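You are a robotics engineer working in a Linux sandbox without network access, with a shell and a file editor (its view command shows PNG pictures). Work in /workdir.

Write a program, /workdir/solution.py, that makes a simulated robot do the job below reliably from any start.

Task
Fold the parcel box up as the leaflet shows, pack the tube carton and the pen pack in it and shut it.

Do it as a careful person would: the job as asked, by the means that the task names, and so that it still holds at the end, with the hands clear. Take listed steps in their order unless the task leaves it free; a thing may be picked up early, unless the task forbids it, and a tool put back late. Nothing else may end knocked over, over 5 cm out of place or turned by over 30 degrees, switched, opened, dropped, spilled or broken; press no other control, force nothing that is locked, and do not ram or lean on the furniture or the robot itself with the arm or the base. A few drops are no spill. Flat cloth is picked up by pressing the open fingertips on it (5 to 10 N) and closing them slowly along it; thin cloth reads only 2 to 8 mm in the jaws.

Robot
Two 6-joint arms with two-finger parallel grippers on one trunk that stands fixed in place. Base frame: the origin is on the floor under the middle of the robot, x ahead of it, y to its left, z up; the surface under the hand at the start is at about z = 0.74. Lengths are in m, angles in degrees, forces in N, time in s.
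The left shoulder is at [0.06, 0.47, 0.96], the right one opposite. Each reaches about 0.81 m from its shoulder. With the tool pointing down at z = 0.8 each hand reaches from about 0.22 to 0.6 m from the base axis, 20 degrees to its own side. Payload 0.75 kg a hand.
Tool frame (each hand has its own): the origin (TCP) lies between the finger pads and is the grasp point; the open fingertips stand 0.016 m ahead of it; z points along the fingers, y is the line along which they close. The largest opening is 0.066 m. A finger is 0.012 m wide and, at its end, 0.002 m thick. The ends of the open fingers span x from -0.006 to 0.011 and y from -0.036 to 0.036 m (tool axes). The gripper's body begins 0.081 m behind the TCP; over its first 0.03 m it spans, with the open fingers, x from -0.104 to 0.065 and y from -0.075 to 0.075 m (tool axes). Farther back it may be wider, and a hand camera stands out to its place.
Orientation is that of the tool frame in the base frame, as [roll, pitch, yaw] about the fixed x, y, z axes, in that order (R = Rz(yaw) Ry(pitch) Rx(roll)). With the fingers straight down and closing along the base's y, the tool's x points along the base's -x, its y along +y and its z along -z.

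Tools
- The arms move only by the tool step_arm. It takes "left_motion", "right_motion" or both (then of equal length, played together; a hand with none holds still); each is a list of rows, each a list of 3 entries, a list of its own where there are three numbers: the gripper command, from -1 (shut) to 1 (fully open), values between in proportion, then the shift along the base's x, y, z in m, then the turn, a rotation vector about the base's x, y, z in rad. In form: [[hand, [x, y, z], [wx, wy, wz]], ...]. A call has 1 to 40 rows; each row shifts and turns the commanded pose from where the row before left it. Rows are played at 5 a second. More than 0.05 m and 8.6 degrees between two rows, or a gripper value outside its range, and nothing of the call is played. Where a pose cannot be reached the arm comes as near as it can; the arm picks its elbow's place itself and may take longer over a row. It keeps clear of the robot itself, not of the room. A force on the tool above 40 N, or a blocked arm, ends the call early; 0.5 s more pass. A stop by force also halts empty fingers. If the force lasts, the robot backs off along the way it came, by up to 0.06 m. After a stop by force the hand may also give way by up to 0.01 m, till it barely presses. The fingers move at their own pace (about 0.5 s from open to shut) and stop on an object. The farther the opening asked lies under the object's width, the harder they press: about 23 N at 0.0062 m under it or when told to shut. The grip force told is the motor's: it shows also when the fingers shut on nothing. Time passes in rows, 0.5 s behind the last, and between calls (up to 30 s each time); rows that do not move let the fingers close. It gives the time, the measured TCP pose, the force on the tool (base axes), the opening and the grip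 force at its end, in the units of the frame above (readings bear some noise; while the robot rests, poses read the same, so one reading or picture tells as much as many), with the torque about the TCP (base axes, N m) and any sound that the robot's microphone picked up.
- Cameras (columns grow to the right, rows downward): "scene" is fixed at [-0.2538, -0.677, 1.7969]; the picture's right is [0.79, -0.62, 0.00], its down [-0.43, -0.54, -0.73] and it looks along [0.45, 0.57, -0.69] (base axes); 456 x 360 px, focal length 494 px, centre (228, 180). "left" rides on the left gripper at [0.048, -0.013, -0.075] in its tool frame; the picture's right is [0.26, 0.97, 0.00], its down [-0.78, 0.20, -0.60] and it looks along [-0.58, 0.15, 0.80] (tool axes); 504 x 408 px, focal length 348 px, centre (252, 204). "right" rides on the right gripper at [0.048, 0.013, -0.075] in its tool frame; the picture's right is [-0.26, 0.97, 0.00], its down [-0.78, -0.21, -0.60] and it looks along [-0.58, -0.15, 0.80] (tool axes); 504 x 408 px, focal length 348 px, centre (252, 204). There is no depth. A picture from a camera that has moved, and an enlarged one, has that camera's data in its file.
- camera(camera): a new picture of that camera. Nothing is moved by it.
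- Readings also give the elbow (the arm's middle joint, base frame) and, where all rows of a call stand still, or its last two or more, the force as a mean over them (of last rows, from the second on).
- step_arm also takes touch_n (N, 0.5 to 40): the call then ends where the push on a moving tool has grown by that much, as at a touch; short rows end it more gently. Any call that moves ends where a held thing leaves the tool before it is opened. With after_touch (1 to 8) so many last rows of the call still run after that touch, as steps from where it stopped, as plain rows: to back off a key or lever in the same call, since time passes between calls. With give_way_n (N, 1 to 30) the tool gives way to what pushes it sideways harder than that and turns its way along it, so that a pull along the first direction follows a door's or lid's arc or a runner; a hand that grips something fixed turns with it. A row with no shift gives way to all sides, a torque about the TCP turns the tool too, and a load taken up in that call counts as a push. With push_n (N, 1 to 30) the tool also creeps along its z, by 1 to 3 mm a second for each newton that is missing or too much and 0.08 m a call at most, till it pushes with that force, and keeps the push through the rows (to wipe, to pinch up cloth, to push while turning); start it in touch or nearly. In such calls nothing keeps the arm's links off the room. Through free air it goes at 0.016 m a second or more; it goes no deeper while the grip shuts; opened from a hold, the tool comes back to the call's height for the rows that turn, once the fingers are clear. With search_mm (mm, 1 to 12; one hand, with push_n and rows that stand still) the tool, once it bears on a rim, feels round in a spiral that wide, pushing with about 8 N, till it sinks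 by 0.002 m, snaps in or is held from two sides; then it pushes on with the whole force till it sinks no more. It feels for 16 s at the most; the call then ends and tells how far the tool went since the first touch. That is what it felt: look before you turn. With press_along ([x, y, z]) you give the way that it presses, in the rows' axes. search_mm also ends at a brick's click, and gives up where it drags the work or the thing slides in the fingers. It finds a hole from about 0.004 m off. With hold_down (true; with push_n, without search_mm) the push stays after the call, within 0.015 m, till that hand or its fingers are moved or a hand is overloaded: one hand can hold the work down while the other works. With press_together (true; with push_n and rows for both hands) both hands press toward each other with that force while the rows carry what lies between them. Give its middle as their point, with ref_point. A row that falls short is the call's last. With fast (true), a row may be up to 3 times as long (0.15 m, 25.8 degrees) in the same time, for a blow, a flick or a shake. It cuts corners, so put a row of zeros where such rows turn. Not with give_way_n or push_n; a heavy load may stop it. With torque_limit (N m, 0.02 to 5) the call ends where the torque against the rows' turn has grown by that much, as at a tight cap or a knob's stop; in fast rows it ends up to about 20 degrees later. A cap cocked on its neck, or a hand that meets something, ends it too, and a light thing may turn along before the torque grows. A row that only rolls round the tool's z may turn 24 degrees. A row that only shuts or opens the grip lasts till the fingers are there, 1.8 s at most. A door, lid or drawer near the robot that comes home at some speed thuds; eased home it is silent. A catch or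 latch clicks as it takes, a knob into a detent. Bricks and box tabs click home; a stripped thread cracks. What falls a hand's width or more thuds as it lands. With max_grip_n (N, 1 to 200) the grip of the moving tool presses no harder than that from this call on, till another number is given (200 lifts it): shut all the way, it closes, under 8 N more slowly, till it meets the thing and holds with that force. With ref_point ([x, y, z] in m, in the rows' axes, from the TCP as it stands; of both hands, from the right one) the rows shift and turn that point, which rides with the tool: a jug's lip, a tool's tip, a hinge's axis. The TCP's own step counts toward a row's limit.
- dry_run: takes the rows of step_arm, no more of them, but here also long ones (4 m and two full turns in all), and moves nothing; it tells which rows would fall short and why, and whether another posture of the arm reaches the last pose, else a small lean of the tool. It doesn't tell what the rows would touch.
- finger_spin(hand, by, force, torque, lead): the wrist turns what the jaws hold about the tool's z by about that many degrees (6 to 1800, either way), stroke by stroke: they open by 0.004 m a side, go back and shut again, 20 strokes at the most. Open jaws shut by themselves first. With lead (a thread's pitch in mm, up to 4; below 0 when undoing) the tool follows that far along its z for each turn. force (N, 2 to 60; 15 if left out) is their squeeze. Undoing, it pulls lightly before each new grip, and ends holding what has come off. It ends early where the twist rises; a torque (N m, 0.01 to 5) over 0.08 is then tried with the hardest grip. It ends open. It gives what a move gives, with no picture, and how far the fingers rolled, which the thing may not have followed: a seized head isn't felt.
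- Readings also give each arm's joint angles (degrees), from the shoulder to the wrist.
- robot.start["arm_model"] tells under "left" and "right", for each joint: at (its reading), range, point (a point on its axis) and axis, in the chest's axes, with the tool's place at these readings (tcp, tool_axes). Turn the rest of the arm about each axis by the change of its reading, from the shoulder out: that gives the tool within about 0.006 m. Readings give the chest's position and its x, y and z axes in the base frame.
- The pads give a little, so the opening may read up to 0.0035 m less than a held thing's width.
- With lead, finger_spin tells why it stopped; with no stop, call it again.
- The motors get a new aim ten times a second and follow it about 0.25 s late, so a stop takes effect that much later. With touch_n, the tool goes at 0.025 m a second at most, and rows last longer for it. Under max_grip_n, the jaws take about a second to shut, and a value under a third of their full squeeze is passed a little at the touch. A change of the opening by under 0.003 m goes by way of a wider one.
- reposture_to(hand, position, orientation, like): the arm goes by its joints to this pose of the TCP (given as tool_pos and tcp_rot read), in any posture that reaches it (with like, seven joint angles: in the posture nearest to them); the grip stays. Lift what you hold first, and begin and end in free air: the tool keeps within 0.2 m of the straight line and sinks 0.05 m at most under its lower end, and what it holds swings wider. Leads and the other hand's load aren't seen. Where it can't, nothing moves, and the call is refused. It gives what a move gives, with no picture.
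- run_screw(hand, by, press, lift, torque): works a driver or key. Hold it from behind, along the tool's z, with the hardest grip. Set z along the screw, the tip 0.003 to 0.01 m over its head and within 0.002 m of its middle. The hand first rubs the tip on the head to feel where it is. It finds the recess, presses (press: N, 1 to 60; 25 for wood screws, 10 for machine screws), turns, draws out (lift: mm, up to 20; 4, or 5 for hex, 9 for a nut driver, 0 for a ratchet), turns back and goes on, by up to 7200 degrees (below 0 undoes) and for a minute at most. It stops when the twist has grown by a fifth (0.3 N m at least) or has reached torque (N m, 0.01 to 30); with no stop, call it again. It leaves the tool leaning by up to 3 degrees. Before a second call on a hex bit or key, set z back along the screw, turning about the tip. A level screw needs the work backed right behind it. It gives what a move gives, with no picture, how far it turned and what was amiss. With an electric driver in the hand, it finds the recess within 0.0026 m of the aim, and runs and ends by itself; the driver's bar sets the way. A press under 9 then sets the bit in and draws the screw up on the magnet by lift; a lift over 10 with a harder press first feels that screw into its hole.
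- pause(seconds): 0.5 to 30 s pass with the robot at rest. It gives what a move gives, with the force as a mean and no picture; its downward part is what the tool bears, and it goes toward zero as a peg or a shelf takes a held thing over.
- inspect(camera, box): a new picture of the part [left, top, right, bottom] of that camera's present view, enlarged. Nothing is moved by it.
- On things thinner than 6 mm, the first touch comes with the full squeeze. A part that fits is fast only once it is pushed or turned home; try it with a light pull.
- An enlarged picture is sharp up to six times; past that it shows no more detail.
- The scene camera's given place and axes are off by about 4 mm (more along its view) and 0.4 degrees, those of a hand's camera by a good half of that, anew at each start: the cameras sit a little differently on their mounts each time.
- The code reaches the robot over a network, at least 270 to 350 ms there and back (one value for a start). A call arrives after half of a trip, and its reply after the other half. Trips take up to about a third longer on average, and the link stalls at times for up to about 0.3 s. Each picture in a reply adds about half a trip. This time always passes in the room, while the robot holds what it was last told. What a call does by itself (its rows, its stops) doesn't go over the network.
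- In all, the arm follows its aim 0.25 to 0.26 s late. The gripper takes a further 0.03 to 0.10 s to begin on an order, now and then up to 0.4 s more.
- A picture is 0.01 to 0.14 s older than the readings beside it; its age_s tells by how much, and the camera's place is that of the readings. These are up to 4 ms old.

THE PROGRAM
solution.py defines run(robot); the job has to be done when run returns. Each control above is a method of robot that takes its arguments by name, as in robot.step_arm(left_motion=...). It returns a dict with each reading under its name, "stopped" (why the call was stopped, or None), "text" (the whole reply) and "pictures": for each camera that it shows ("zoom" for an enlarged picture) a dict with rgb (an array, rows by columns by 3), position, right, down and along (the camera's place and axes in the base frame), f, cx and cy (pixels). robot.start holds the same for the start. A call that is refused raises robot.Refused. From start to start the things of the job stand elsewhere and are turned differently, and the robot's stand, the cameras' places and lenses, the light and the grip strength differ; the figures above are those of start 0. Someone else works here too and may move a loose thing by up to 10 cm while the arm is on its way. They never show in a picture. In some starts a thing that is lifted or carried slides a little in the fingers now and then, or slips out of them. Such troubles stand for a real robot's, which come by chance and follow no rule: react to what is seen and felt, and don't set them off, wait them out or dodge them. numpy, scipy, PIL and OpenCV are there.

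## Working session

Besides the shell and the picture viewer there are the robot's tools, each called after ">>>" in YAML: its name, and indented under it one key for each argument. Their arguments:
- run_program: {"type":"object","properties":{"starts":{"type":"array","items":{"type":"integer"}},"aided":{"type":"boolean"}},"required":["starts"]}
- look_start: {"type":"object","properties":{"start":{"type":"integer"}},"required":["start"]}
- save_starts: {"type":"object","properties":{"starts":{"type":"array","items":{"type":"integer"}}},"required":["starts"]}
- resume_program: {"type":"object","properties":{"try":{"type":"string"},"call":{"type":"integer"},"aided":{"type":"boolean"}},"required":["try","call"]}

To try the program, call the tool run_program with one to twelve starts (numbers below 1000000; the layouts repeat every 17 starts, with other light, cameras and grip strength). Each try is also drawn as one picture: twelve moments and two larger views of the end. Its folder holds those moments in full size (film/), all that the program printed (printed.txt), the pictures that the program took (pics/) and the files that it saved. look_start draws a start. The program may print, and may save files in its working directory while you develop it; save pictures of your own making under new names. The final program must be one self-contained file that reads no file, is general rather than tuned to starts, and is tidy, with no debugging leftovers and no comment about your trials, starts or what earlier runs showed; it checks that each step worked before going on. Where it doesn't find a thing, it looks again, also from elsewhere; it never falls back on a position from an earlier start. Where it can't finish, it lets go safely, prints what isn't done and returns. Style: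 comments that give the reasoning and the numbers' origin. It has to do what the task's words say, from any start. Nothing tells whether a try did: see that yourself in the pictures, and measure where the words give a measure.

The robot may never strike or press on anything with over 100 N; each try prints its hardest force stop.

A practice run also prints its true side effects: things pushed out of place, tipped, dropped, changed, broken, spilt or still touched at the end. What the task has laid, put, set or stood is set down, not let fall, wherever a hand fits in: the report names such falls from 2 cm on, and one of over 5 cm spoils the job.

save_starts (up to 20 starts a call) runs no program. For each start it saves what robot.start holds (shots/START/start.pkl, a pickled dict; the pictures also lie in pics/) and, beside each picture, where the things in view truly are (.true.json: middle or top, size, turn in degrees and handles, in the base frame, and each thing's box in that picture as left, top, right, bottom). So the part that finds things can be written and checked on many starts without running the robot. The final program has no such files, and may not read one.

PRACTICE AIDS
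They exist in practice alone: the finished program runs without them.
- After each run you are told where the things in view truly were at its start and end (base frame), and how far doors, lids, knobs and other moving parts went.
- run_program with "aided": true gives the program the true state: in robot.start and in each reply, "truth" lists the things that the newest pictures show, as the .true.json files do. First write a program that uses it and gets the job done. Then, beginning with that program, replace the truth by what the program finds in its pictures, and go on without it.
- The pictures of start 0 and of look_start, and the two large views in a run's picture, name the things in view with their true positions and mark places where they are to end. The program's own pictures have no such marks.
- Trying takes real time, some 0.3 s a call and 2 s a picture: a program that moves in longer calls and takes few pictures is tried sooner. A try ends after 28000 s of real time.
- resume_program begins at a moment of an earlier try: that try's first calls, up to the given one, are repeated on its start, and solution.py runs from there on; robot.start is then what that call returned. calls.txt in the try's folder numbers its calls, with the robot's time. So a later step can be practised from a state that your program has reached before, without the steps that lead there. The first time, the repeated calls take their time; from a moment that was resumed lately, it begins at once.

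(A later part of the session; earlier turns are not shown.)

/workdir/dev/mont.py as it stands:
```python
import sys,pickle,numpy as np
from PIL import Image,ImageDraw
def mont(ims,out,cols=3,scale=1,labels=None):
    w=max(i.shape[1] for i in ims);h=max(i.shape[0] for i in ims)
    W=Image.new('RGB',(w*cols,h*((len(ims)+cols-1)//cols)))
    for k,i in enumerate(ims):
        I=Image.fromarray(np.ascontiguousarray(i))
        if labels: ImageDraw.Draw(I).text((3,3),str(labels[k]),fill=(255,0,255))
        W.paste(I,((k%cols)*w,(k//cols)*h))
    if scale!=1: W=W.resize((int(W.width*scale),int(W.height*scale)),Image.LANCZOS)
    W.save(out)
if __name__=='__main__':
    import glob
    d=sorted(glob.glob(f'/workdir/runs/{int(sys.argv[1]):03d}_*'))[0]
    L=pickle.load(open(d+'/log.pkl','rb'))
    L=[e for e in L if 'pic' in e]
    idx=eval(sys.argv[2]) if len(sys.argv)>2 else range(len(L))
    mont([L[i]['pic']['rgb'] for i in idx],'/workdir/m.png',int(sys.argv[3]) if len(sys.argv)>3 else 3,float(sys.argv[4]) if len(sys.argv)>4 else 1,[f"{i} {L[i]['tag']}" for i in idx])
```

>>> run_program:
  starts: [2040,2041,2042,2043,2044,2045,2046,2052,2053,2054,2055,2056]
  aided: false

```text
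start 2040: the program ran to its end; ended at 919 s after 362 calls; force stops 0; side effects: none; picture: runs/075_start2040/film.png
truly, at the start (base frame, m): parcel box middle [0.346, 0.224, 0.741], turned -174.0 degrees; tube carton middle [0.379, 0.504, 0.749], turned 63.0 degrees; parcel box inside top [0.347, 0.222, 0.743], turned -174.0 degrees; pen pack middle [0.402, -0.307, 0.749], turned -64.0 degrees; parcel box right lid wing middle [0.264, 0.008, 0.741], turned to 0.0 degrees (shut 90.0, open 0.0); parcel box lid middle [0.367, 0.022, 0.741], turned to 0.0 degrees (shut 90.0, open 0.0); parcel box lid flap middle [0.377, -0.072, 0.741], turned to 0.0 degrees (shut 90.0, open 0.0); parcel box right back ear middle [0.244, 0.109, 0.741], turned to 0.0 degrees (shut 90.0, open 0.0); parcel box back wall middle [0.357, 0.12, 0.741], turned to -0.0 degrees (shut 90.0, open 0.0); parcel box inner wall middle [0.33, 0.379, 0.741], turned to 0.0 degrees (shut 90.0, open 0.0); parcel box wall top middle [0.333, 0.354, 0.741], turned to -0.0 degrees (shut 90.0, open 0.0); parcel box left front ear middle [0.449, 0.342, 0.741], turned to -0.0 degrees (shut 90.0, open 0.0); parcel box front wall middle [0.336, 0.328, 0.741], turned to -0.0 degrees (shut 90.0, open 0.0); parcel box left lid wing middle [0.471, 0.03, 0.741], turned to 0.0 degrees (shut 90.0, open 0.0); parcel box left back ear middle [0.47, 0.133, 0.741], turned to 0.0 degrees (shut 90.0, open 0.0); parcel box right side middle [0.233, 0.212, 0.741], turned to 0.0 degrees (shut 90.0, open 0.0)
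truly, at the end (base frame, m): parcel box middle [0.371, 0.028, 0.742], turned 180.0 degrees; tube carton middle [0.379, 0.504, 0.749], turned 63.0 degrees; parcel box inside top [0.371, 0.027, 0.743], turned 180.0 degrees; pen pack middle [0.392, -0.393, 0.749], turned 0.0 degrees; parcel box lid flap middle [0.37, -0.269, 0.742], turned to 0.4 degrees (shut 90.0, open 0.0); parcel box right lid wing middle [0.266, -0.177, 0.742], turned to 0.4 degrees (shut 90.0, open 0.0); parcel box lid middle [0.37, -0.175, 0.741], turned to 0.0 degrees (shut 90.0, open 0.0); parcel box left lid wing middle [0.475, -0.178, 0.742], turned to 0.2 degrees (shut 90.0, open 0.0); parcel box wall top middle [0.372, 0.137, 0.78], turned to 52.6 degrees (shut 90.0, open 0.0); yellow painting shirt middle [0.64, 0.531, 0.778], its own corners (two of the hem, then the upper outer ends) [[0.662, 0.561, 0.745], [0.652, 0.503, 0.745], [0.672, 0.436, 0.745], [0.596, 0.581, 0.745]], the middle of its top edge [0.635, 0.496, 0.804], 17% lying open; parcel box inner wall middle [0.372, 0.115, 0.79], turned to 58.5 degrees (shut 90.0, open 0.0)
truly, parts that move: parcel box right lid wing turns from 90 (shut) to 0 (open) degrees: 0 at the start, 0 to 0.4 on the way, 0.4 at the end; parcel box lid turns from 90 (shut) to 0 (open) degrees: 0 at the start, -0.2 to 1.4 on the way, 0 at the end; parcel box lid flap turns from 90 (shut) to 0 (open) degrees: 0 at the start, 0 to 0.4 on the way, 0.4 at the end; parcel box right back ear turns from 90 (shut) to 0 (open) degrees: 0 at the start, -22.3 to 151.8 on the way, 89.6 at the end; parcel box back wall turns from 90 (shut) to 0 (open) degrees: -0 at the start, -0.2 to 1.5 on the way, -0 at the end; parcel box inner wall turns from 90 (shut) to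 0 (open) degrees: 0 at the start, -1 to 103.1 on the way, 58.5 at the end; parcel box wall top turns from 90 (shut) to 0 (open) degrees: -0 at the start, -0 to 104.4 on the way, 52.6 at the end; parcel box left front ear turns from 90 (shut) to 0 (open) degrees: -0 at the start, -51.4 to 143.6 on the way, 82.9 at the end
Stopped: the tabs have not clicked home. Not done: locking the front wall; raising the back wall; folding the wings and the flap; packing; shutting the lid.

start 2041: the program ran to its end; ended at 1374 s after 524 calls; force stops 0; side effects: none; picture: runs/075_start2041/film.png
truly, at the start (base frame, m): parcel box middle [0.424, 0.027, 0.741], turned 172.0 degrees; tube carton middle [0.349, 0.321, 0.749], turned -64.0 degrees; parcel box inside top [0.424, 0.025, 0.743], turned 172.0 degrees; pen pack middle [0.441, -0.358, 0.749], turned 44.0 degrees; parcel box inner wall middle [0.445, 0.181, 0.741], turned to 0.0 degrees (shut 90.0, open 0.0); parcel box wall top middle [0.442, 0.156, 0.741], turned to -0.0 degrees (shut 90.0, open 0.0); parcel box front wall middle [0.438, 0.13, 0.741], turned to -0.0 degrees (shut 90.0, open 0.0); parcel box right front ear middle [0.326, 0.148, 0.741], turned to -0.0 degrees (shut 90.0, open 0.0); parcel box left front ear middle [0.552, 0.117, 0.741], turned to -0.0 degrees (shut 90.0, open 0.0); parcel box right back ear middle [0.298, -0.061, 0.741], turned to 0.0 degrees (shut 90.0, open 0.0); parcel box right lid wing middle [0.294, -0.164, 0.741], turned to 0.0 degrees (shut 90.0, open 0.0); parcel box right side middle [0.311, 0.042, 0.741], turned to 0.0 degrees (shut 90.0, open 0.0); parcel box back wall middle [0.411, -0.077, 0.741], turned to -0.0 degrees (shut 90.0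, open 0.0); parcel box left side middle [0.538, 0.012, 0.741], turned to 0.0 degrees (shut 90.0, open 0.0); parcel box lid middle [0.398, -0.175, 0.741], turned to 0.0 degrees (shut 90.0, open 0.0); parcel box lid flap middle [0.385, -0.269, 0.741], turned to 0.0 degrees (shut 90.0, open 0.0)
truly, at the end (base frame, m): parcel box middle [0.398, 0.032, 0.741], turned -180.0 degrees; parcel box inside top [0.398, 0.031, 0.743], turned -180.0 degrees
truly, parts that move: parcel box inner wall turns from 90 (shut) to 0 (open) degrees: 0 at the start, -0.8 to 104 on the way, 92.8 at the end; parcel box wall top turns from 90 (shut) to 0 (open) degrees: -0 at the start, -0 to 101.4 on the way, 86.3 at the end; parcel box front wall turns from 90 (shut) to 0 (open) degrees: -0 at the start, -0.2 to 90.8 on the way, 89.4 at the end; parcel box right front ear turns from 90 (shut) to 0 (open) degrees: -0 at the start, -32.6 to 143.9 on the way, 89.6 at the end; parcel box left front ear turns from 90 (shut) to 0 (open) degrees: -0 at the start, -53.3 to 143.9 on the way, 89.6 at the end; parcel box right back ear turns from 90 (shut) to 0 (open) degrees: 0 at the start, -27.9 to 150.6 on the way, 89.4 at the end; parcel box right lid wing turns from 90 (shut) to 0 (open) degrees: 0 at the start, 0 to 161.7 on the way, 94.9 at the end; parcel box right side turns from 90 (shut) to 0 (open) degrees: 0 at the start, 0 to 146.1 on the way, 89.6 at the end
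The box is folded, packed and shut.

start 2042: the program ran to its end; ended at 1536 s after 589 calls; force stops 1, the hardest at 40 N; side effects: none; picture: runs/075_start2042/film.png
truly, at the start (base frame, m): parcel box middle [0.446, 0.064, 0.741], turned 171.0 degrees; tube carton middle [0.328, 0.384, 0.749], turned -169.0 degrees; parcel box inside top [0.446, 0.063, 0.743], turned 171.0 degrees; pen pack middle [0.369, -0.331, 0.749], turned 126.0 degrees; parcel box right lid wing middle [0.313, -0.124, 0.741], turned to 0.0 degrees (shut 90.0, open 0.0); parcel box lid middle [0.416, -0.137, 0.741], turned to 0.0 degrees (shut 90.0, open 0.0); parcel box back wall middle [0.431, -0.039, 0.741], turned to -0.0 degrees (shut 90.0, open 0.0); parcel box lid flap middle [0.402, -0.23, 0.741], turned to 0.0 degrees (shut 90.0, open 0.0); parcel box right front ear middle [0.349, 0.187, 0.741], turned to -0.0 degrees (shut 90.0, open 0.0); parcel box left lid wing middle [0.519, -0.155, 0.741], turned to 0.0 degrees (shut 90.0, open 0.0); parcel box left back ear middle [0.544, -0.055, 0.741], turned to 0.0 degrees (shut 90.0, open 0.0); parcel box inner wall middle [0.469, 0.218, 0.741], turned to 0.0 degrees (shut 90.0, open 0.0); parcel box wall top middle [0.466, 0.193, 0.741], turned to -0.0 degrees (shut 90.0, open 0.0); parcel box front wall middle [0.462, 0.168, 0.741], turned to -0.0 degrees (shut 90.0, open 0.0); parcel box left side middle [0.559, 0.047, 0.741], turned to 0.0 degrees (shut 90.0, open 0.0); parcel box left front ear middle [0.575, 0.153, 0.741], turned to -0.0 degrees (shut 90.0, open 0.0)
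truly, at the end (base frame, m): parcel box middle [0.396, 0.034, 0.741], turned -179.0 degrees; parcel box inside top [0.396, 0.032, 0.743], turned -179.0 degrees
truly, parts that move: parcel box right lid wing turns from 90 (shut) to 0 (open) degrees: 0 at the start, 0 to 163.8 on the way, 97.2 at the end; parcel box lid turns from 90 (shut) to 0 (open) degrees: 0 at the start, -0.3 to 94 on the way, 94 at the end; parcel box back wall turns from 90 (shut) to 0 (open) degrees: -0 at the start, -1 to 90.6 on the way, 87.3 at the end; parcel box lid flap turns from 90 (shut) to 0 (open) degrees: 0 at the start, 0 to 134.9 on the way, 85.7 at the end; parcel box right front ear turns from 90 (shut) to 0 (open) degrees: -0 at the start, -34.7 to 143.6 on the way, 89.6 at the end; parcel box left lid wing turns from 90 (shut) to 0 (open) degrees: 0 at the start, 0 to 170.1 on the way, 99.7 at the end; parcel box left back ear turns from 90 (shut) to 0 (open) degrees: 0 at the start, -11 to 150.9 on the way, 89.4 at the end; parcel box inner wall turns from 90 (shut) to 0 (open) degrees: 0 at the start, -0.2 to 104.3 on the way, 92.2 at the end
The box is folded, packed and shut.

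start 2043: the program ran to its end; ended at 1447 s after 574 calls; force stops 0; side effects: none; picture: runs/075_start2043/film.png
truly, at the start (base frame, m): parcel box middle [0.365, 0.232, 0.741], turned 174.0 degrees; tube carton middle [0.404, 0.493, 0.749], turned 114.0 degrees; parcel box inside top [0.365, 0.23, 0.743], turned 174.0 degrees; pen pack middle [0.37, -0.177, 0.749], turned 34.0 degrees; parcel box right lid wing middle [0.239, 0.038, 0.741], turned to 0.0 degrees (shut 90.0, open 0.0); parcel box lid middle [0.343, 0.03, 0.741], turned to 0.0 degrees (shut 90.0, open 0.0); parcel box back wall middle [0.353, 0.128, 0.741], turned to -0.0 degrees (shut 90.0, open 0.0); parcel box lid flap middle [0.333, -0.064, 0.741], turned to 0.0 degrees (shut 90.0, open 0.0); parcel box inner wall middle [0.381, 0.386, 0.741], turned to 0.0 degrees (shut 90.0, open 0.0); parcel box left lid wing middle [0.446, 0.015, 0.741], turned to 0.0 degrees (shut 90.0, open 0.0); parcel box wall top middle [0.379, 0.361, 0.741], turned to -0.0 degrees (shut 90.0, open 0.0); parcel box front wall middle [0.376, 0.335, 0.741], turned to -0.0 degrees (shut 90.0, open 0.0); parcel box right side middle [0.251, 0.244, 0.741], turned to 0.0 degrees (shut 90.0, open 0.0); parcel box left back ear middle [0.467, 0.116, 0.741], turned to 0.0 degrees (shut 90.0, open 0.0); parcel box left front ear middle [0.49, 0.326, 0.741], turned to -0.0 degrees (shut 90.0, open 0.0); parcel box left side middle [0.478, 0.219, 0.741], turned to 0.0 degrees (shut 90.0, open 0.0)
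truly, at the end (base frame, m): parcel box middle [0.395, 0.034, 0.741], turned -179.0 degrees; parcel box inside top [0.395, 0.032, 0.743], turned -179.0 degrees
truly, parts that move: parcel box right lid wing turns from 90 (shut) to 0 (open) degrees: 0 at the start, 0 to 157 on the way, 92.6 at the end; parcel box lid turns from 90 (shut) to 0 (open) degrees: 0 at the start, -0.5 to 93.9 on the way, 93.9 at the end; parcel box back wall turns from 90 (shut) to 0 (open) degrees: -0 at the start, -1.2 to 90.6 on the way, 87.3 at the end; parcel box lid flap turns from 90 (shut) to 0 (open) degrees: 0 at the start, 0 to 131.9 on the way, 85.7 at the end; parcel box inner wall turns from 90 (shut) to 0 (open) degrees: 0 at the start, -0.6 to 106.5 on the way, 93 at the end; parcel box left lid wing turns from 90 (shut) to 0 (open) degrees: 0 at the start, 0 to 169.7 on the way, 97.6 at the end; parcel box wall top turns from 90 (shut) to 0 (open) degrees: -0 at the start, -0 to 102.4 on the way, 86.1 at the end; parcel box front wall turns from 90 (shut) to 0 (open) degrees: -0 at the start, -0.1 to 90 on the way, 89.4 at the end
The box is folded, packed and shut.

start 2044: the program ran to its end; ended at 1443 s after 533 calls; force stops 0; side effects: none; picture: runs/075_start2044/film.png
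truly, at the start (base frame, m): parcel box middle [0.37, 0.096, 0.741], turned 147.0 degrees; tube carton middle [0.336, 0.452, 0.749], turned -32.0 degrees; parcel box inside top [0.369, 0.094, 0.743], turned 147.0 degrees; pen pack middle [0.405, -0.34, 0.749], turned -98.0 degrees; parcel box right front ear middle [0.332, 0.247, 0.741], turned to -0.0 degrees (shut 90.0, open 0.0); parcel box inner wall middle [0.454, 0.226, 0.741], turned to 0.0 degrees (shut 90.0, open 0.0); parcel box wall top middle [0.44, 0.205, 0.741], turned to -0.0 degrees (shut 90.0, open 0.0); parcel box front wall middle [0.426, 0.183, 0.741], turned to -0.0 degrees (shut 90.0, open 0.0); parcel box right side middle [0.274, 0.158, 0.741], turned to 0.0 degrees (shut 90.0, open 0.0); parcel box back wall middle [0.313, 0.008, 0.741], turned to -0.0 degrees (shut 90.0, open 0.0); parcel box lid middle [0.259, -0.075, 0.741], turned to 0.0 degrees (shut 90.0, open 0.0); parcel box left front ear middle [0.523, 0.124, 0.741], turned to -0.0 degrees (shut 90.0, open 0.0); parcel box left lid wing middle [0.345, -0.134, 0.741], turned to 0.0 degrees (shut 90.0, open 0.0); parcel box left back ear middle [0.409, -0.053, 0.741], turned to 0.0 degrees (shut 90.0, open 0.0); parcel box lid flap middle [0.208, -0.154, 0.741], turned to 0.0 degrees (shut 90.0, open 0.0); parcel box left side middle [0.465, 0.034, 0.741], turned to 0.0 degrees (shut 90.0, open 0.0)
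truly, at the end (base frame, m): parcel box middle [0.391, 0.033, 0.741], turned -180.0 degrees; parcel box inside top [0.391, 0.031, 0.743], turned -180.0 degrees
truly, parts that move: parcel box right front ear turns from 90 (shut) to 0 (open) degrees: -0 at the start, -36.5 to 143.8 on the way, 89.6 at the end; parcel box inner wall turns from 90 (shut) to 0 (open) degrees: 0 at the start, -0.6 to 108.3 on the way, 91.1 at the end; parcel box wall top turns from 90 (shut) to 0 (open) degrees: -0 at the start, -0 to 108.4 on the way, 88 at the end; parcel box front wall turns from 90 (shut) to 0 (open) degrees: -0 at the start, -0.1 to 89.9 on the way, 89.3 at the end; parcel box right side turns from 90 (shut) to 0 (open) degrees: 0 at the start, 0 to 147.1 on the way, 89.6 at the end; parcel box back wall turns from 90 (shut) to 0 (open) degrees: -0 at the start, -1.2 to 90.6 on the way, 87.4 at the end; parcel box lid turns from 90 (shut) to 0 (open) degrees: 0 at the start, -0.4 to 94.5 on the way, 94.5 at the end; parcel box left front ear turns from 90 (shut) to 0 (open) degrees: -0 at the start, -53.5 to 142.9 on the way, 89.6 at the end
The box is folded, packed and shut.

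start 2045: the program ran to its end; ended at 1404 s after 545 calls; force stops 0; side effects: none; picture: runs/075_start2045/film.png
truly, at the start (base frame, m): parcel box middle [0.44, 0.086, 0.741], turned 158.0 degrees; tube carton middle [0.494, 0.344, 0.749], turned -1.0 degrees; parcel box inside top [0.439, 0.084, 0.743], turned 158.0 degrees; pen pack middle [0.48, -0.405, 0.749], turned -101.0 degrees; parcel box lid middle [0.362, -0.102, 0.741], turned to 0.0 degrees (shut 90.0, open 0.0); parcel box lid flap middle [0.326, -0.19, 0.741], turned to 0.0 degrees (shut 90.0, open 0.0); parcel box right lid wing middle [0.265, -0.065, 0.741], turned to 0.0 degrees (shut 90.0, open 0.0); parcel box back wall middle [0.4, -0.011, 0.741], turned to -0.0 degrees (shut 90.0, open 0.0); parcel box left lid wing middle [0.458, -0.145, 0.741], turned to 0.0 degrees (shut 90.0, open 0.0); parcel box right back ear middle [0.295, 0.033, 0.741], turned to 0.0 degrees (shut 90.0, open 0.0); parcel box right side middle [0.334, 0.129, 0.741], turned to 0.0 degrees (shut 90.0, open 0.0); parcel box left back ear middle [0.506, -0.054, 0.741], turned to 0.0 degrees (shut 90.0, open 0.0); parcel box right front ear middle [0.375, 0.228, 0.741], turned to -0.0 degrees (shut 90.0, open 0.0); parcel box front wall middle [0.48, 0.182, 0.741], turned to -0.0 degrees (shut 90.0, open 0.0); parcel box wall top middle [0.49, 0.206, 0.741], turned to -0.0 degrees (shut 90.0, open 0.0); parcel box left side middle [0.545, 0.042, 0.741], turned to 0.0 degrees (shut 90.0, open 0.0)
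truly, at the end (base frame, m): parcel box middle [0.404, 0.04, 0.741], turned -179.0 degrees; parcel box inside top [0.404, 0.038, 0.743], turned -179.0 degrees
truly, parts that move: parcel box lid turns from 90 (shut) to 0 (open) degrees: 0 at the start, -0.4 to 93.8 on the way, 93.8 at the end; parcel box lid flap turns from 90 (shut) to 0 (open) degrees: 0 at the start, 0 to 128.5 on the way, 86.1 at the end; parcel box right lid wing turns from 90 (shut) to 0 (open) degrees: 0 at the start, 0 to 162.2 on the way, 94.5 at the end; parcel box back wall turns from 90 (shut) to 0 (open) degrees: -0 at the start, -1 to 90.6 on the way, 88.7 at the end; parcel box left lid wing turns from 90 (shut) to 0 (open) degrees: 0 at the start, 0 to 164 on the way, 93.2 at the end; parcel box right back ear turns from 90 (shut) to 0 (open) degrees: 0 at the start, -31.8 to 151.5 on the way, 89.5 at the end; parcel box right side turns from 90 (shut) to 0 (open) degrees: 0 at the start, 0 to 147.6 on the way, 89.8 at the end; parcel box left back ear turns from 90 (shut) to 0 (open) degrees: 0 at the start, -11 to 149 on the way, 89.5 at the end
The box is folded, packed and shut.

start 2046: the program ran to its end; ended at 1425 s after 558 calls; force stops 0; side effects: none; picture: runs/075_start2046/film.png
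truly, at the start (base frame, m): parcel box middle [0.431, 0.041, 0.741], turned 158.0 degrees; tube carton middle [0.367, 0.386, 0.749], turned 37.0 degrees; parcel box inside top [0.43, 0.04, 0.743], turned 158.0 degrees; pen pack middle [0.467, -0.343, 0.749], turned -60.0 degrees; parcel box lid middle [0.354, -0.147, 0.741], turned to 0.0 degrees (shut 90.0, open 0.0); parcel box lid flap middle [0.318, -0.234, 0.741], turned to 0.0 degrees (shut 90.0, open 0.0); parcel box back wall middle [0.391, -0.055, 0.741], turned to -0.0 degrees (shut 90.0, open 0.0); parcel box right back ear middle [0.286, -0.012, 0.741], turned to 0.0 degrees (shut 90.0, open 0.0); parcel box left lid wing middle [0.449, -0.189, 0.741], turned to 0.0 degrees (shut 90.0, open 0.0); parcel box left back ear middle [0.497, -0.098, 0.741], turned to 0.0 degrees (shut 90.0, open 0.0); parcel box right front ear middle [0.366, 0.183, 0.741], turned to -0.0 degrees (shut 90.0, open 0.0); parcel box right side middle [0.325, 0.085, 0.741], turned to 0.0 degrees (shut 90.0, open 0.0); parcel box front wall middle [0.47, 0.138, 0.741], turned to -0.0 degrees (shut 90.0, open 0.0); parcel box wall top middle [0.48, 0.162, 0.741], turned to -0.0 degrees (shut 90.0, open 0.0); parcel box left side middle [0.537, -0.002, 0.741], turned to 0.0 degrees (shut 90.0, open 0.0); parcel box inner wall middle [0.49, 0.185, 0.741], turned to 0.0 degrees (shut 90.0, open 0.0)
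truly, at the end (base frame, m): parcel box middle [0.397, 0.038, 0.741], turned -179.0 degrees; parcel box inside top [0.397, 0.036, 0.743], turned -179.0 degrees
truly, parts that move: parcel box lid turns from 90 (shut) to 0 (open) degrees: 0 at the start, -0.8 to 93.6 on the way, 93.6 at the end; parcel box lid flap turns from 90 (shut) to 0 (open) degrees: 0 at the start, 0 to 134.1 on the way, 86 at the end; parcel box back wall turns from 90 (shut) to 0 (open) degrees: -0 at the start, -1.7 to 90.6 on the way, 87.3 at the end; parcel box right back ear turns from 90 (shut) to 0 (open) degrees: 0 at the start, -31.9 to 150.1 on the way, 89.4 at the end; parcel box left lid wing turns from 90 (shut) to 0 (open) degrees: 0 at the start, 0 to 166.6 on the way, 95.6 at the end; parcel box left back ear turns from 90 (shut) to 0 (open) degrees: 0 at the start, -10.1 to 148.9 on the way, 89.4 at the end; parcel box right front ear turns from 90 (shut) to 0 (open) degrees: -0 at the start, -35.6 to 143.8 on the way, 89.6 at the end; parcel box right side turns from 90 (shut) to 0 (open) degrees: 0 at the start, 0 to 147.5 on the way, 89.5 at the end
The box is folded, packed and shut.

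start 2052: the program ran to its end; ended at 1412 s after 557 calls; force stops 0; side effects: none; picture: runs/075_start2052/film.png
truly, at the start (base frame, m): parcel box middle [0.403, 0.109, 0.741], turned 148.0 degrees; tube carton middle [0.506, 0.403, 0.749], turned -112.0 degrees; parcel box inside top [0.402, 0.108, 0.743], turned 148.0 degrees; pen pack middle [0.338, -0.331, 0.749], turned -57.0 degrees; parcel box lid middle [0.297, -0.064, 0.741], turned to 0.0 degrees (shut 90.0, open 0.0); parcel box lid flap middle [0.247, -0.144, 0.741], turned to 0.0 degrees (shut 90.0, open 0.0); parcel box back wall middle [0.348, 0.021, 0.741], turned to -0.0 degrees (shut 90.0, open 0.0); parcel box right front ear middle [0.362, 0.26, 0.741], turned to -0.0 degrees (shut 90.0, open 0.0); parcel box left lid wing middle [0.384, -0.121, 0.741], turned to 0.0 degrees (shut 90.0, open 0.0); parcel box right side middle [0.306, 0.169, 0.741], turned to 0.0 degrees (shut 90.0, open 0.0); parcel box front wall middle [0.458, 0.198, 0.741], turned to -0.0 degrees (shut 90.0, open 0.0); parcel box left back ear middle [0.446, -0.039, 0.741], turned to 0.0 degrees (shut 90.0, open 0.0); parcel box wall top middle [0.471, 0.22, 0.741], turned to -0.0 degrees (shut 90.0, open 0.0); parcel box inner wall middle [0.485, 0.242, 0.741], turned to 0.0 degrees (shut 90.0, open 0.0); parcel box left side middle [0.5, 0.049, 0.741], turned to 0.0 degrees (shut 90.0, open 0.0); parcel box left front ear middle [0.556, 0.141, 0.741], turned to -0.0 degrees (shut 90.0, open 0.0)
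truly, at the end (base frame, m): parcel box inside top [0.391, 0.038, 0.743], turned -178.0 degrees
truly, parts that move: parcel box lid turns from 90 (shut) to 0 (open) degrees: 0 at the start, -0.4 to 94.7 on the way, 94.7 at the end; parcel box lid flap turns from 90 (shut) to 0 (open) degrees: 0 at the start, 0 to 125.8 on the way, 84.9 at the end; parcel box back wall turns from 90 (shut) to 0 (open) degrees: -0 at the start, -1.3 to 90.6 on the way, 87.4 at the end; parcel box right front ear turns from 90 (shut) to 0 (open) degrees: -0 at the start, -30.8 to 143.3 on the way, 89.6 at the end; parcel box left lid wing turns from 90 (shut) to 0 (open) degrees: 0 at the start, 0 to 167.7 on the way, 96.9 at the end; parcel box right side turns from 90 (shut) to 0 (open) degrees: 0 at the start, 0 to 144.5 on the way, 90.4 at the end; parcel box front wall turns from 90 (shut) to 0 (open) degrees: -0 at the start, -0.1 to 91.2 on the way, 89.4 at the end; parcel box left back ear turns from 90 (shut) to 0 (open) degrees: 0 at the start, -11.3 to 151.4 on the way, 89.4 at the end
The box is folded, packed and shut.

start 2053: the program ran to its end; ended at 1350 s after 529 calls; force stops 0; side effects: none; picture: runs/075_start2053/film.png
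truly, at the start (base frame, m): parcel box middle [0.415, 0.093, 0.741], turned 170.0 degrees; tube carton middle [0.453, 0.344, 0.749], turned -149.0 degrees; parcel box inside top [0.414, 0.092, 0.743], turned 170.0 degrees; pen pack middle [0.489, -0.32, 0.749], turned -141.0 degrees; parcel box lid middle [0.381, -0.107, 0.741], turned to 0.0 degrees (shut 90.0, open 0.0); parcel box back wall middle [0.397, -0.01, 0.741], turned to -0.0 degrees (shut 90.0, open 0.0); parcel box lid flap middle [0.365, -0.2, 0.741], turned to 0.0 degrees (shut 90.0, open 0.0); parcel box left lid wing middle [0.483, -0.127, 0.741], turned to 0.0 degrees (shut 90.0, open 0.0); parcel box left back ear middle [0.51, -0.028, 0.741], turned to 0.0 degrees (shut 90.0, open 0.0); parcel box right side middle [0.302, 0.112, 0.741], turned to 0.0 degrees (shut 90.0, open 0.0); parcel box right front ear middle [0.32, 0.218, 0.741], turned to -0.0 degrees (shut 90.0, open 0.0); parcel box front wall middle [0.432, 0.196, 0.741], turned to -0.0 degrees (shut 90.0, open 0.0); parcel box wall top middle [0.436, 0.222, 0.741], turned to -0.0 degrees (shut 90.0, open 0.0); parcel box left side middle [0.527, 0.074, 0.741], turned to 0.0 degrees (shut 90.0, open 0.0); parcel box inner wall middle [0.441, 0.247, 0.741], turned to 0.0 degrees (shut 90.0, open 0.0); parcel box left front ear middle [0.545, 0.179, 0.741], turned to -0.0 degrees (shut 90.0, open 0.0)
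truly, at the end (base frame, m): parcel box middle [0.392, 0.036, 0.741], turned -180.0 degrees; parcel box inside top [0.392, 0.034, 0.743], turned -180.0 degrees
truly, parts that move: parcel box lid turns from 90 (shut) to 0 (open) degrees: 0 at the start, -0.3 to 94.1 on the way, 94.1 at the end; parcel box back wall turns from 90 (shut) to 0 (open) degrees: -0 at the start, -0.2 to 90.6 on the way, 87.3 at the end; parcel box lid flap turns from 90 (shut) to 0 (open) degrees: 0 at the start, 0 to 134.5 on the way, 85.5 at the end; parcel box left lid wing turns from 90 (shut) to 0 (open) degrees: 0 at the start, 0 to 168.7 on the way, 97.2 at the end; parcel box left back ear turns from 90 (shut) to 0 (open) degrees: 0 at the start, -10.7 to 150.6 on the way, 89.4 at the end; parcel box right side turns from 90 (shut) to 0 (open) degrees: 0 at the start, 0 to 147.3 on the way, 89.9 at the end; parcel box right front ear turns from 90 (shut) to 0 (open) degrees: -0 at the start, -34.8 to 142.8 on the way, 89.6 at the end; parcel box front wall turns from 90 (shut) to 0 (open) degrees: -0 at the start, -0.1 to 90.5 on the way, 89.4 at the end
The box is folded, packed and shut.

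start 2054: the program ran to its end; ended at 1351 s after 524 calls; force stops 0; side effects: none; picture: runs/075_start2054/film.png
truly, at the start (base frame, m): parcel box middle [0.446, 0.071, 0.741], turned 173.0 degrees; tube carton middle [0.449, 0.378, 0.749], turned -24.0 degrees; parcel box inside top [0.446, 0.069, 0.743], turned 173.0 degrees; pen pack middle [0.358, -0.326, 0.749], turned 150.0 degrees; parcel box right back ear middle [0.321, -0.019, 0.741], turned to 0.0 degrees (shut 90.0, open 0.0); parcel box right lid wing middle [0.318, -0.122, 0.741], turned to 0.0 degrees (shut 90.0, open 0.0); parcel box right front ear middle [0.346, 0.19, 0.741], turned to -0.0 degrees (shut 90.0, open 0.0); parcel box right side middle [0.333, 0.084, 0.741], turned to 0.0 degrees (shut 90.0, open 0.0); parcel box back wall middle [0.434, -0.033, 0.741], turned to -0.0 degrees (shut 90.0, open 0.0); parcel box lid middle [0.422, -0.131, 0.741], turned to 0.0 degrees (shut 90.0, open 0.0); parcel box inner wall middle [0.465, 0.225, 0.741], turned to 0.0 degrees (shut 90.0, open 0.0); parcel box wall top middle [0.462, 0.2, 0.741], turned to -0.0 degrees (shut 90.0, open 0.0); parcel box front wall middle [0.459, 0.174, 0.741], turned to -0.0 degrees (shut 90.0, open 0.0); parcel box lid flap middle [0.411, -0.225, 0.741], turned to 0.0 degrees (shut 90.0, open 0.0); parcel box left lid wing middle [0.525, -0.147, 0.741], turned to 0.0 degrees (shut 90.0, open 0.0); parcel box left back ear middle [0.547, -0.046, 0.741], turned to 0.0 degrees (shut 90.0, open 0.0)
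truly, at the end (base frame, m): 
truly, parts that move: parcel box right back ear turns from 90 (shut) to 0 (open) degrees: 0 at the start, -26.8 to 149.8 on the way, 89.4 at the end; parcel box right lid wing turns from 90 (shut) to 0 (open) degrees: 0 at the start, 0 to 162.8 on the way, 95.8 at the end; parcel box right front ear turns from 90 (shut) to 0 (open) degrees: -0 at the start, -34.4 to 143.4 on the way, 89.6 at the end; parcel box right side turns from 90 (shut) to 0 (open) degrees: 0 at the start, 0 to 145.7 on the way, 89.6 at the end; parcel box back wall turns from 90 (shut) to 0 (open) degrees: -0 at the start, -1.3 to 90.6 on the way, 87.4 at the end; parcel box lid turns from 90 (shut) to 0 (open) degrees: 0 at the start, -0.4 to 94.8 on the way, 94.8 at the end; parcel box inner wall turns from 90 (shut) to 0 (open) degrees: 0 at the start, -1.1 to 105 on the way, 92 at the end; parcel box wall top turns from 90 (shut) to 0 (open) degrees: -0 at the start, -0 to 103 on the way, 87 at the end
The box is folded, packed and shut.

start 2055: the program ran to its end; ended at 1418 s after 546 calls; force stops 0; side effects: none; picture: runs/075_start2055/film.png
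truly, at the start (base frame, m): parcel box middle [0.41, -0.077, 0.741], turned 30.0 degrees; tube carton middle [0.329, 0.355, 0.749], turned -30.0 degrees; parcel box inside top [0.409, -0.075, 0.743], turned 30.0 degrees; pen pack middle [0.338, -0.344, 0.749], turned -99.0 degrees; parcel box left front ear middle [0.365, -0.226, 0.741], turned to -0.0 degrees (shut 90.0, open 0.0); parcel box left side middle [0.311, -0.134, 0.741], turned to 0.0 degrees (shut 90.0, open 0.0); parcel box front wall middle [0.462, -0.167, 0.741], turned to -0.0 degrees (shut 90.0, open 0.0); parcel box wall top middle [0.475, -0.189, 0.741], turned to -0.0 degrees (shut 90.0, open 0.0); parcel box inner wall middle [0.488, -0.211, 0.741], turned to 0.0 degrees (shut 90.0, open 0.0); parcel box left back ear middle [0.259, -0.045, 0.741], turned to 0.0 degrees (shut 90.0, open 0.0); parcel box lid middle [0.307, 0.099, 0.741], turned to 0.0 degrees (shut 90.0, open 0.0); parcel box left lid wing middle [0.215, 0.049, 0.741], turned to 0.0 degrees (shut 90.0, open 0.0); parcel box back wall middle [0.357, 0.013, 0.741], turned to -0.0 degrees (shut 90.0, open 0.0); parcel box lid flap middle [0.259, 0.18, 0.741], turned to 0.0 degrees (shut 90.0, open 0.0); parcel box right front ear middle [0.562, -0.111, 0.741], turned to -0.0 degrees (shut 90.0, open 0.0); parcel box right lid wing middle [0.395, 0.154, 0.741], turned to 0.0 degrees (shut 90.0, open 0.0)
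truly, at the end (base frame, m): parcel box wall top middle [0.391, -0.115, 0.787], turned to 87.3 degrees (shut 90.0, open 0.0); parcel box front wall middle [0.391, -0.119, 0.764], turned to 89.3 degrees (shut 90.0, open 0.0); parcel box inner wall middle [0.39, -0.112, 0.765], turned to 91.8 degrees (shut 90.0, open 0.0)
truly, parts that move: parcel box left front ear turns from 90 (shut) to 0 (open) degrees: -0 at the start, -38.4 to 143.5 on the way, 89.6 at the end; parcel box left side turns from 90 (shut) to 0 (open) degrees: 0 at the start, 0 to 148.1 on the way, 89.6 at the end; parcel box front wall turns from 90 (shut) to 0 (open) degrees: -0 at the start, -0.2 to 90.6 on the way, 89.3 at the end; parcel box wall top turns from 90 (shut) to 0 (open) degrees: -0 at the start, -0 to 103 on the way, 87.3 at the end; parcel box inner wall turns from 90 (shut) to 0 (open) degrees: 0 at the start, -0.5 to 101.7 on the way, 91.8 at the end; parcel box left back ear turns from 90 (shut) to 0 (open) degrees: 0 at the start, -34.6 to 151.2 on the way, 89.5 at the end; parcel box lid turns from 90 (shut) to 0 (open) degrees: 0 at the start, -0.4 to 94.6 on the way, 94.6 at the end; parcel box left lid wing turns from 90 (shut) to 0 (open) degrees: 0 at the start, 0 to 161.4 on the way, 95.2 at the end
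The box is folded, packed and shut.

start 2056: the program ran to its end; ended at 1310 s after 493 calls; force stops 0; side effects: none; picture: runs/075_start2056/film.png
truly, at the start (base frame, m): parcel box middle [0.444, -0.094, 0.741], turned -6.0 degrees; tube carton middle [0.354, 0.364, 0.749], turned -139.0 degrees; parcel box inside top [0.444, -0.093, 0.743], turned -6.0 degrees; pen pack middle [0.421, -0.434, 0.749], turned -175.0 degrees; parcel box inner wall middle [0.428, -0.249, 0.741], turned to 0.0 degrees (shut 90.0, open 0.0); parcel box wall top middle [0.431, -0.224, 0.741], turned to -0.0 degrees (shut 90.0, open 0.0); parcel box front wall middle [0.433, -0.198, 0.741], turned to -0.0 degrees (shut 90.0, open 0.0); parcel box left back ear middle [0.342, 0.021, 0.741], turned to 0.0 degrees (shut 90.0, open 0.0); parcel box left lid wing middle [0.362, 0.122, 0.741], turned to 0.0 degrees (shut 90.0, open 0.0); parcel box right front ear middle [0.547, -0.212, 0.741], turned to -0.0 degrees (shut 90.0, open 0.0); parcel box left front ear middle [0.32, -0.188, 0.741], turned to -0.0 degrees (shut 90.0, open 0.0); parcel box back wall middle [0.455, 0.01, 0.741], turned to -0.0 degrees (shut 90.0, open 0.0); parcel box lid middle [0.466, 0.108, 0.741], turned to 0.0 degrees (shut 90.0, open 0.0); parcel box left side middle [0.331, -0.082, 0.741], turned to 0.0 degrees (shut 90.0, open 0.0); blue painting shirt middle [0.7, -0.341, 0.778], its own corners (two of the hem, then the upper outer ends) [[0.678, -0.371, 0.745], [0.688, -0.313, 0.745], [0.668, -0.246, 0.745], [0.744, -0.391, 0.745]], the middle of its top edge [0.705, -0.306, 0.804], 18% lying open; parcel box lid flap middle [0.475, 0.202, 0.741], turned to 0.0 degrees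 (shut 90.0, open 0.0)
truly, at the end (base frame, m): parcel box wall top middle [0.394, -0.119, 0.787], turned to 85.8 degrees (shut 90.0, open 0.0); parcel box front wall middle [0.394, -0.122, 0.764], turned to 89.4 degrees (shut 90.0, open 0.0); parcel box inner wall middle [0.394, -0.115, 0.765], turned to 93.3 degrees (shut 90.0, open 0.0); parcel box lid flap middle [0.394, -0.11, 0.764], turned to 85.5 degrees (shut 90.0, open 0.0)
truly, parts that move: parcel box inner wall turns from 90 (shut) to 0 (open) degrees: 0 at the start, -0.9 to 108.1 on the way, 93.3 at the end; parcel box wall top turns from 90 (shut) to 0 (open) degrees: -0 at the start, -0 to 103.5 on the way, 85.8 at the end; parcel box front wall turns from 90 (shut) to 0 (open) degrees: -0 at the start, -0.1 to 90.8 on the way, 89.4 at the end; parcel box left back ear turns from 90 (shut) to 0 (open) degrees: 0 at the start, -33.6 to 150.9 on the way, 89.5 at the end; parcel box left lid wing turns from 90 (shut) to 0 (open) degrees: 0 at the start, 0 to 158.3 on the way, 93 at the end; parcel box right front ear turns from 90 (shut) to 0 (open) degrees: -0 at the start, -50.2 to 144 on the way, 89.6 at the end; parcel box left front ear turns from 90 (shut) to 0 (open) degrees: -0 at the start, -38.9 to 143.3 on the way, 89.6 at the end; parcel box back wall turns from 90 (shut) to 0 (open) degrees: -0 at the start, -1.3 to 90.6 on the way, 87.3 at the end
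The box is folded, packed and shut.
```

```bash
cd /workdir; sed -n '225,365p' runs/075_start2040/calls.txt | cut -c1-110 | awk '{printf "%s | ", $0; if (NR%2==0) print ""}' | cut -c1-200 | head -75; grep -n -i -E "stop|force" runs/075_start2042/calls.txt | head; ls runs/075_start2040 runs/075_start2040/pics | tail -22
```

```text
225 548.3 s step_arm | 226 551.1 s step_arm | 
227 552.8 s step_arm | 228 561.0 s step_arm | 
229 564.8 s pause | 230 569.7 s step_arm | 
231 575.4 s step_arm | 232 576.6 s step_arm | 
233 577.8 s step_arm | 234 579.5 s step_arm | 
235 587.8 s step_arm | 236 591.6 s pause | 
237 596.5 s step_arm | 238 598.8 s step_arm | 
239 605.4 s step_arm | 240 606.7 s step_arm | 
241 607.0 s camera | 242 607.5 s camera | 
243 617.1 s step_arm | 244 618.1 s step_arm | 
245 619.4 s step_arm | 246 620.8 s step_arm | 
247 623.6 s step_arm | 248 625.2 s step_arm | 
249 633.5 s step_arm | 250 644.3 s pause | 
251 649.4 s step_arm | 252 654.9 s step_arm | 
253 656.1 s step_arm | 254 657.3 s step_arm | 
255 659.0 s step_arm | 256 667.2 s step_arm | 
257 678.1 s pause | 258 683.1 s step_arm | 
259 685.4 s step_arm | 260 693.0 s step_arm | 
261 694.2 s step_arm | 262 694.6 s camera | 
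263 695.0 s camera | 264 702.4 s step_arm | 
265 703.7 s step_arm | 266 704.9 s step_arm | 
267 706.2 s step_arm | 268 707.8 s step_arm | 
269 709.9 s step_arm | 270 711.9 s step_arm | 
271 715.5 s step_arm | 272 722.2 s step_arm | 
273 723.4 s step_arm | 274 724.8 s step_arm | 
275 727.5 s step_arm | 276 731.1 s step_arm | 
277 734.5 s step_arm | 278 740.0 s step_arm | 
279 742.6 s step_arm | 280 744.7 s step_arm | 
281 751.1 s step_arm | 282 752.4 s step_arm | 
283 752.8 s camera | 284 753.3 s camera | 
285 760.1 s step_arm | 286 761.4 s step_arm | 
287 764.1 s step_arm | 288 769.0 s step_arm | 
289 770.2 s step_arm | 290 771.5 s step_arm | 
291 772.7 s step_arm | 292 775.0 s step_arm | 
293 776.9 s step_arm | 294 780.1 s step_arm | 
295 784.0 s step_arm | 296 785.8 s step_arm | 
297 788.7 s step_arm | 298 790.0 s step_arm | 
299 791.3 s step_arm | 300 792.5 s step_arm | 
301 797.0 s step_arm | 302 798.8 s step_arm | 
303 800.2 s step_arm | 304 801.7 s step_arm | 
305 803.1 s step_arm | 306 804.5 s step_arm | 
307 805.9 s step_arm | 308 807.0 s step_arm | 
309 808.4 s step_arm | 310 811.5 s step_arm | 
311 812.7 s step_arm | 312 814.2 s step_arm | 
313 815.4 s step_arm | 314 816.5 s step_arm | 
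315 818.7 s step_arm | 316 823.6 s step_arm | 
317 825.5 s step_arm | 318 827.5 s step_arm | 
319 829.1 s step_arm | 320 831.4 s step_arm | 
321 838.2 s step_arm | 322 839.5 s step_arm | 
323 839.8 s camera | 324 840.3 s camera | 
325 844.5 s step_arm | 326 845.7 s step_arm | 
327 847.0 s step_arm | 328 849.7 s step_arm | 
329 851.7 s step_arm | 330 853.5 s step_arm | 
331 854.8 s step_arm | 332 856.1 s step_arm | 
333 857.4 s step_arm | 334 860.0 s step_arm | 
335 862.0 s step_arm | 336 863.9 s step_arm | 
337 865.0 s step_arm | 338 866.3 s step_arm | 
339 867.6 s step_arm | 340 870.6 s step_arm | 
341 873.1 s step_arm | 342 874.9 s step_arm | 
343 876.2 s step_arm | 344 877.4 s step_arm | 
345 878.6 s step_arm | 346 881.6 s step_arm | 
347 884.0 s step_arm | 348 885.9 s step_arm | 
349 889.1 s step_arm | 350 891.7 s step_arm | 
351 893.6 s step_arm | 352 894.8 s step_arm | 
353 896.0 s step_arm | 354 897.3 s step_arm | 
355 900.6 s step_arm | 356 903.2 s step_arm | 
357 904.8 s step_arm | 358 906.9 s step_arm | 
359 908.5 s step_arm | 360 910.8 s step_arm | 
361 917.6 s step_arm | 362 918.9 s step_arm | 
252_right.json
252_right.png
262_left.json
262_left.png
264_right.json
264_right.png
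285_left.json
285_left.png
286_right.json
286_right.png
308_left.json
308_left.png
309_right.json
309_right.png
331_left.json
331_left.png
332_right.json
332_right.png
373_left.json
373_left.png
374_right.json
374_right.png
```

View /workdir/runs/075_start2040/film.png

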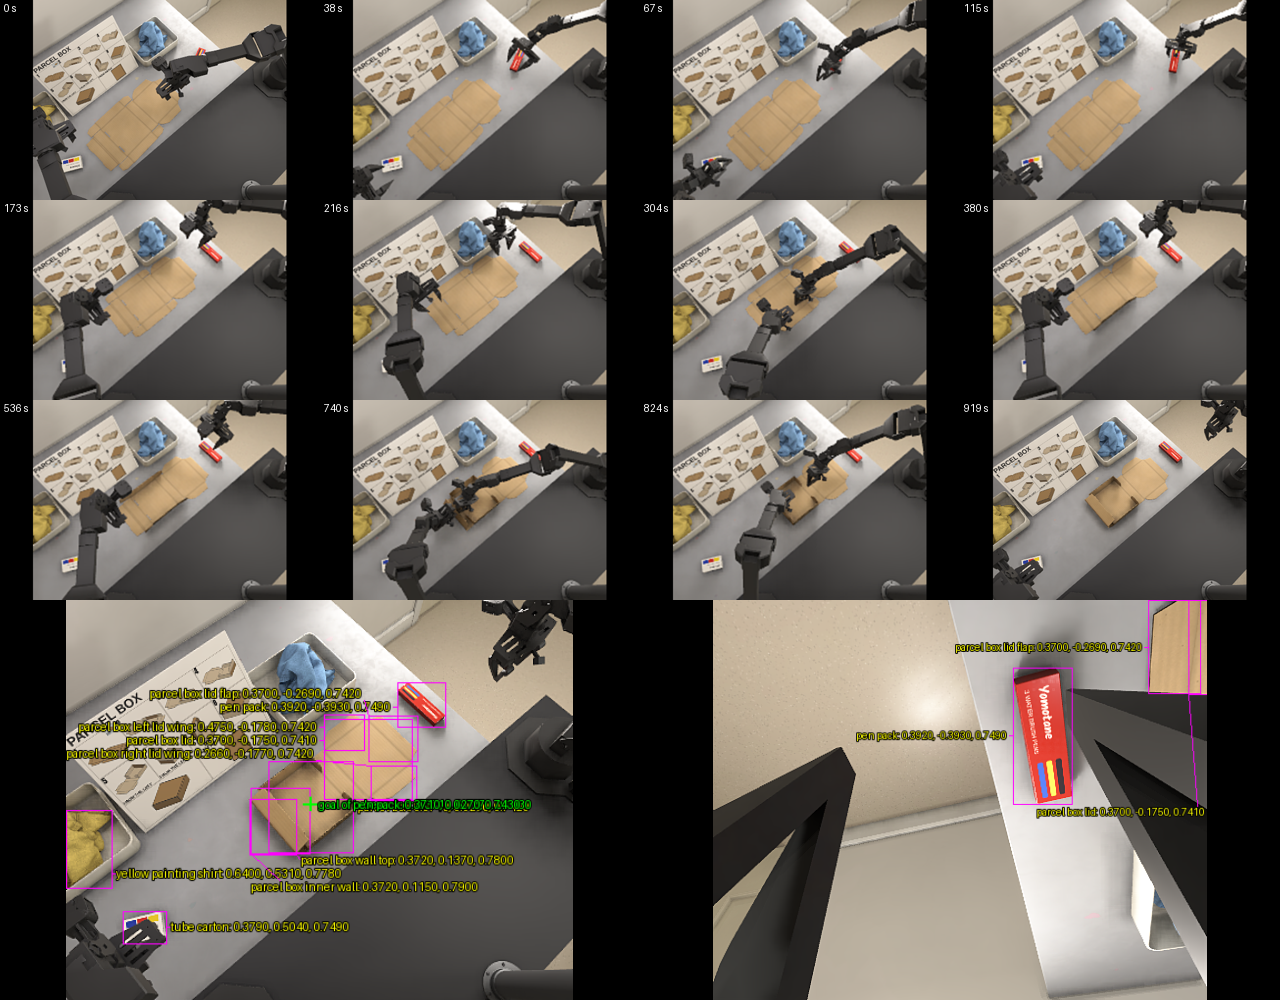

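```bash
cd /workdir/dev; python3 -c "
from PIL import Image; import numpy as np
from mont import mont
d='/workdir/runs/075_start2040/pics/'
mont([np.array(Image.open(d+n+'.png').convert('RGB')) for n in ('373_left','374_right')],'/workdir/m.png',2,1.3,['373','374'])"; grep -c . ../runs/075_start2040/calls.txt; ls ../runs/075_start2040 ../runs/075_start2040/film; cat ../runs/075_start2040/printed.txt; grep -hE "drawn|SOUND|let go|seated|pinched" ../runs/074_start108[34]/notes.txt ../runs/074_start1077/notes.txt | sed -E 's/FS=.*NBE=[0-9]+//' | cut -c1-170
```

```text
362
../runs/075_start2040:
calls.txt
film
film.png
pics
printed.txt
solution.py

../runs/075_start2040/film:
00_0s.png
01_38s.png
02_67s.png
03_115s.png
04_173s.png
05_216s.png
06_304s.png
07_380s.png
08_536s.png
09_740s.png
10_824s.png
11_919s.png
Stopped: the tabs have not clicked home. Not done: locking the front wall; raising the back wall; folding the wings and the flap; packing; shutting the lid.
287 pinched FW=89 WT=74 IW=97  @0.357,0.031,-269 l [-0.4 70.5  8.1] F[ 0.5 -2.9 -0.2] w14.2
289 drawn FW=90 WT=77 IW=103  @0.358,0.031,-268 l [ 1.2 73.9  6. ] F[-4.9  6.5 18.6] w8.5
SOUND 290  1.0, 0.0], [-0.0004, 0.0, 1.0]] heard: click, click
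290 drawn FW=90 WT=80 IW=101  @0.358,0.031,-268 l [ 1.1 74.   5.5] F[-6.   8.1 25.3] w8.5
291 let go FW=90 WT=80 IW=99  @0.358,0.030,-268 l [ 1.  72.2 64. ] F[-0.1 -0.4 -1.9] w30.2
299 seated FW=90 WT=88 IW=91  @0.358,0.030,-268 l [-51.   70.   45.4] F[ 1.3 -1.6 17.3] w0.0
305 seated FW=89 WT=90 IW=89  @0.358,0.031,-268 l [47.4 67.6 45.8] F[-1.   1.7 20.3] w0.0
271 pinched FW=90 WT=70 IW=108  @0.358,0.029,89 l [ 5.7 75.1  8.8] F[ 1.2 -0.6 -1.9] w10.0
272 drawn FW=90 WT=70 IW=108  @0.358,0.032,89 l [ 5.1 75.2  3.7] F[-4.1  5.3 13. ] w9.3
273 drawn FW=90 WT=70 IW=109  @0.358,0.032,89 l [ 5.2 75.4  3.6] F[-5.1  6.4 19.7] w9.3
274 drawn FW=90 WT=74 IW=106  @0.358,0.031,89 l [ 5.5 76.3  2.7] F[-5.5  7.  22.9] w8.7
275 drawn FW=90 WT=74 IW=106  @0.358,0.031,89 l [ 5.6 76.2  2.8] F[-8.1 10.7 30. ] w8.9
276 let go FW=90 WT=78 IW=101  @0.357,0.030,89 l [ 7.6 72.5 67.3] F[-0.5 -0.4 -2.2] w29.5
SOUND 285 .0001], [-0.0002, -0.0001, 1.0]] heard: click, click
285 seated FW=89 WT=89 IW=90  @0.357,0.030,89 l [-46.4  70.9  47.9] F[ 0.6 -0.8 19. ] w0.3
291 seated FW=89 WT=90 IW=89  @0.357,0.030,89 l [52.3 68.3 47.7] F[-0.2  0.1 19.9] w0.3
297 pinched FW=81 WT=16 IW=4  @0.361,0.021,-269 l [ 3.2 79.2 11.6] F[ 3.  -2.8  1.2] w2.9
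298 drawn FW=83 WT=16 IW=4  @0.361,0.021,-269 l [ 3.5 79.1 11. ] F[-3.8  5.4 23.8] w2.8
299 drawn FW=85 WT=16 IW=4  @0.361,0.021,-269 l [ 3.7 78.8 10.9] F[-7.3  7.6 30.9] w2.8
300 let go FW=51 WT=33 IW=10  @0.361,0.010,-269 l [ 0.7 92.  63.6] F[-0.1 -0.1 -2.4] w30.0
341 pinched FW=89 WT=92 IW=68  @0.357,0.030,89 l [ 2.4 68.3 12. ] F[ 1.4 -4.6 -0.7] w21.2
343 drawn FW=90 WT=75 IW=106  @0.360,0.027,90 l [ 3.5 73.9 12.1] F[-5.   6.4 21.7] w8.2
SOUND 344  1.0, 0.0], [-0.0005, 0.0, 1.0]] heard: click, click
344 drawn FW=90 WT=80 IW=100  @0.360,0.026,90 l [ 3.8 74.7 11.3] F[-7.   8.8 28.5] w8.3
345 let go FW=89 WT=80 IW=99  @0.360,0.026,90 l [ 2.4 74.2 65.1] F[-0.1 -1.1 -3.3] w30.2
353 seated FW=90 WT=90 IW=89  @0.360,0.026,90 l [-46.4  67.5  49.2] F[-0.2  1.  20.8] w0.0
359 seated FW=90 WT=90 IW=89  @0.360,0.027,90 l [52.8 66.6 48.7] F[-0.5  1.7 19.2] w0.0
```

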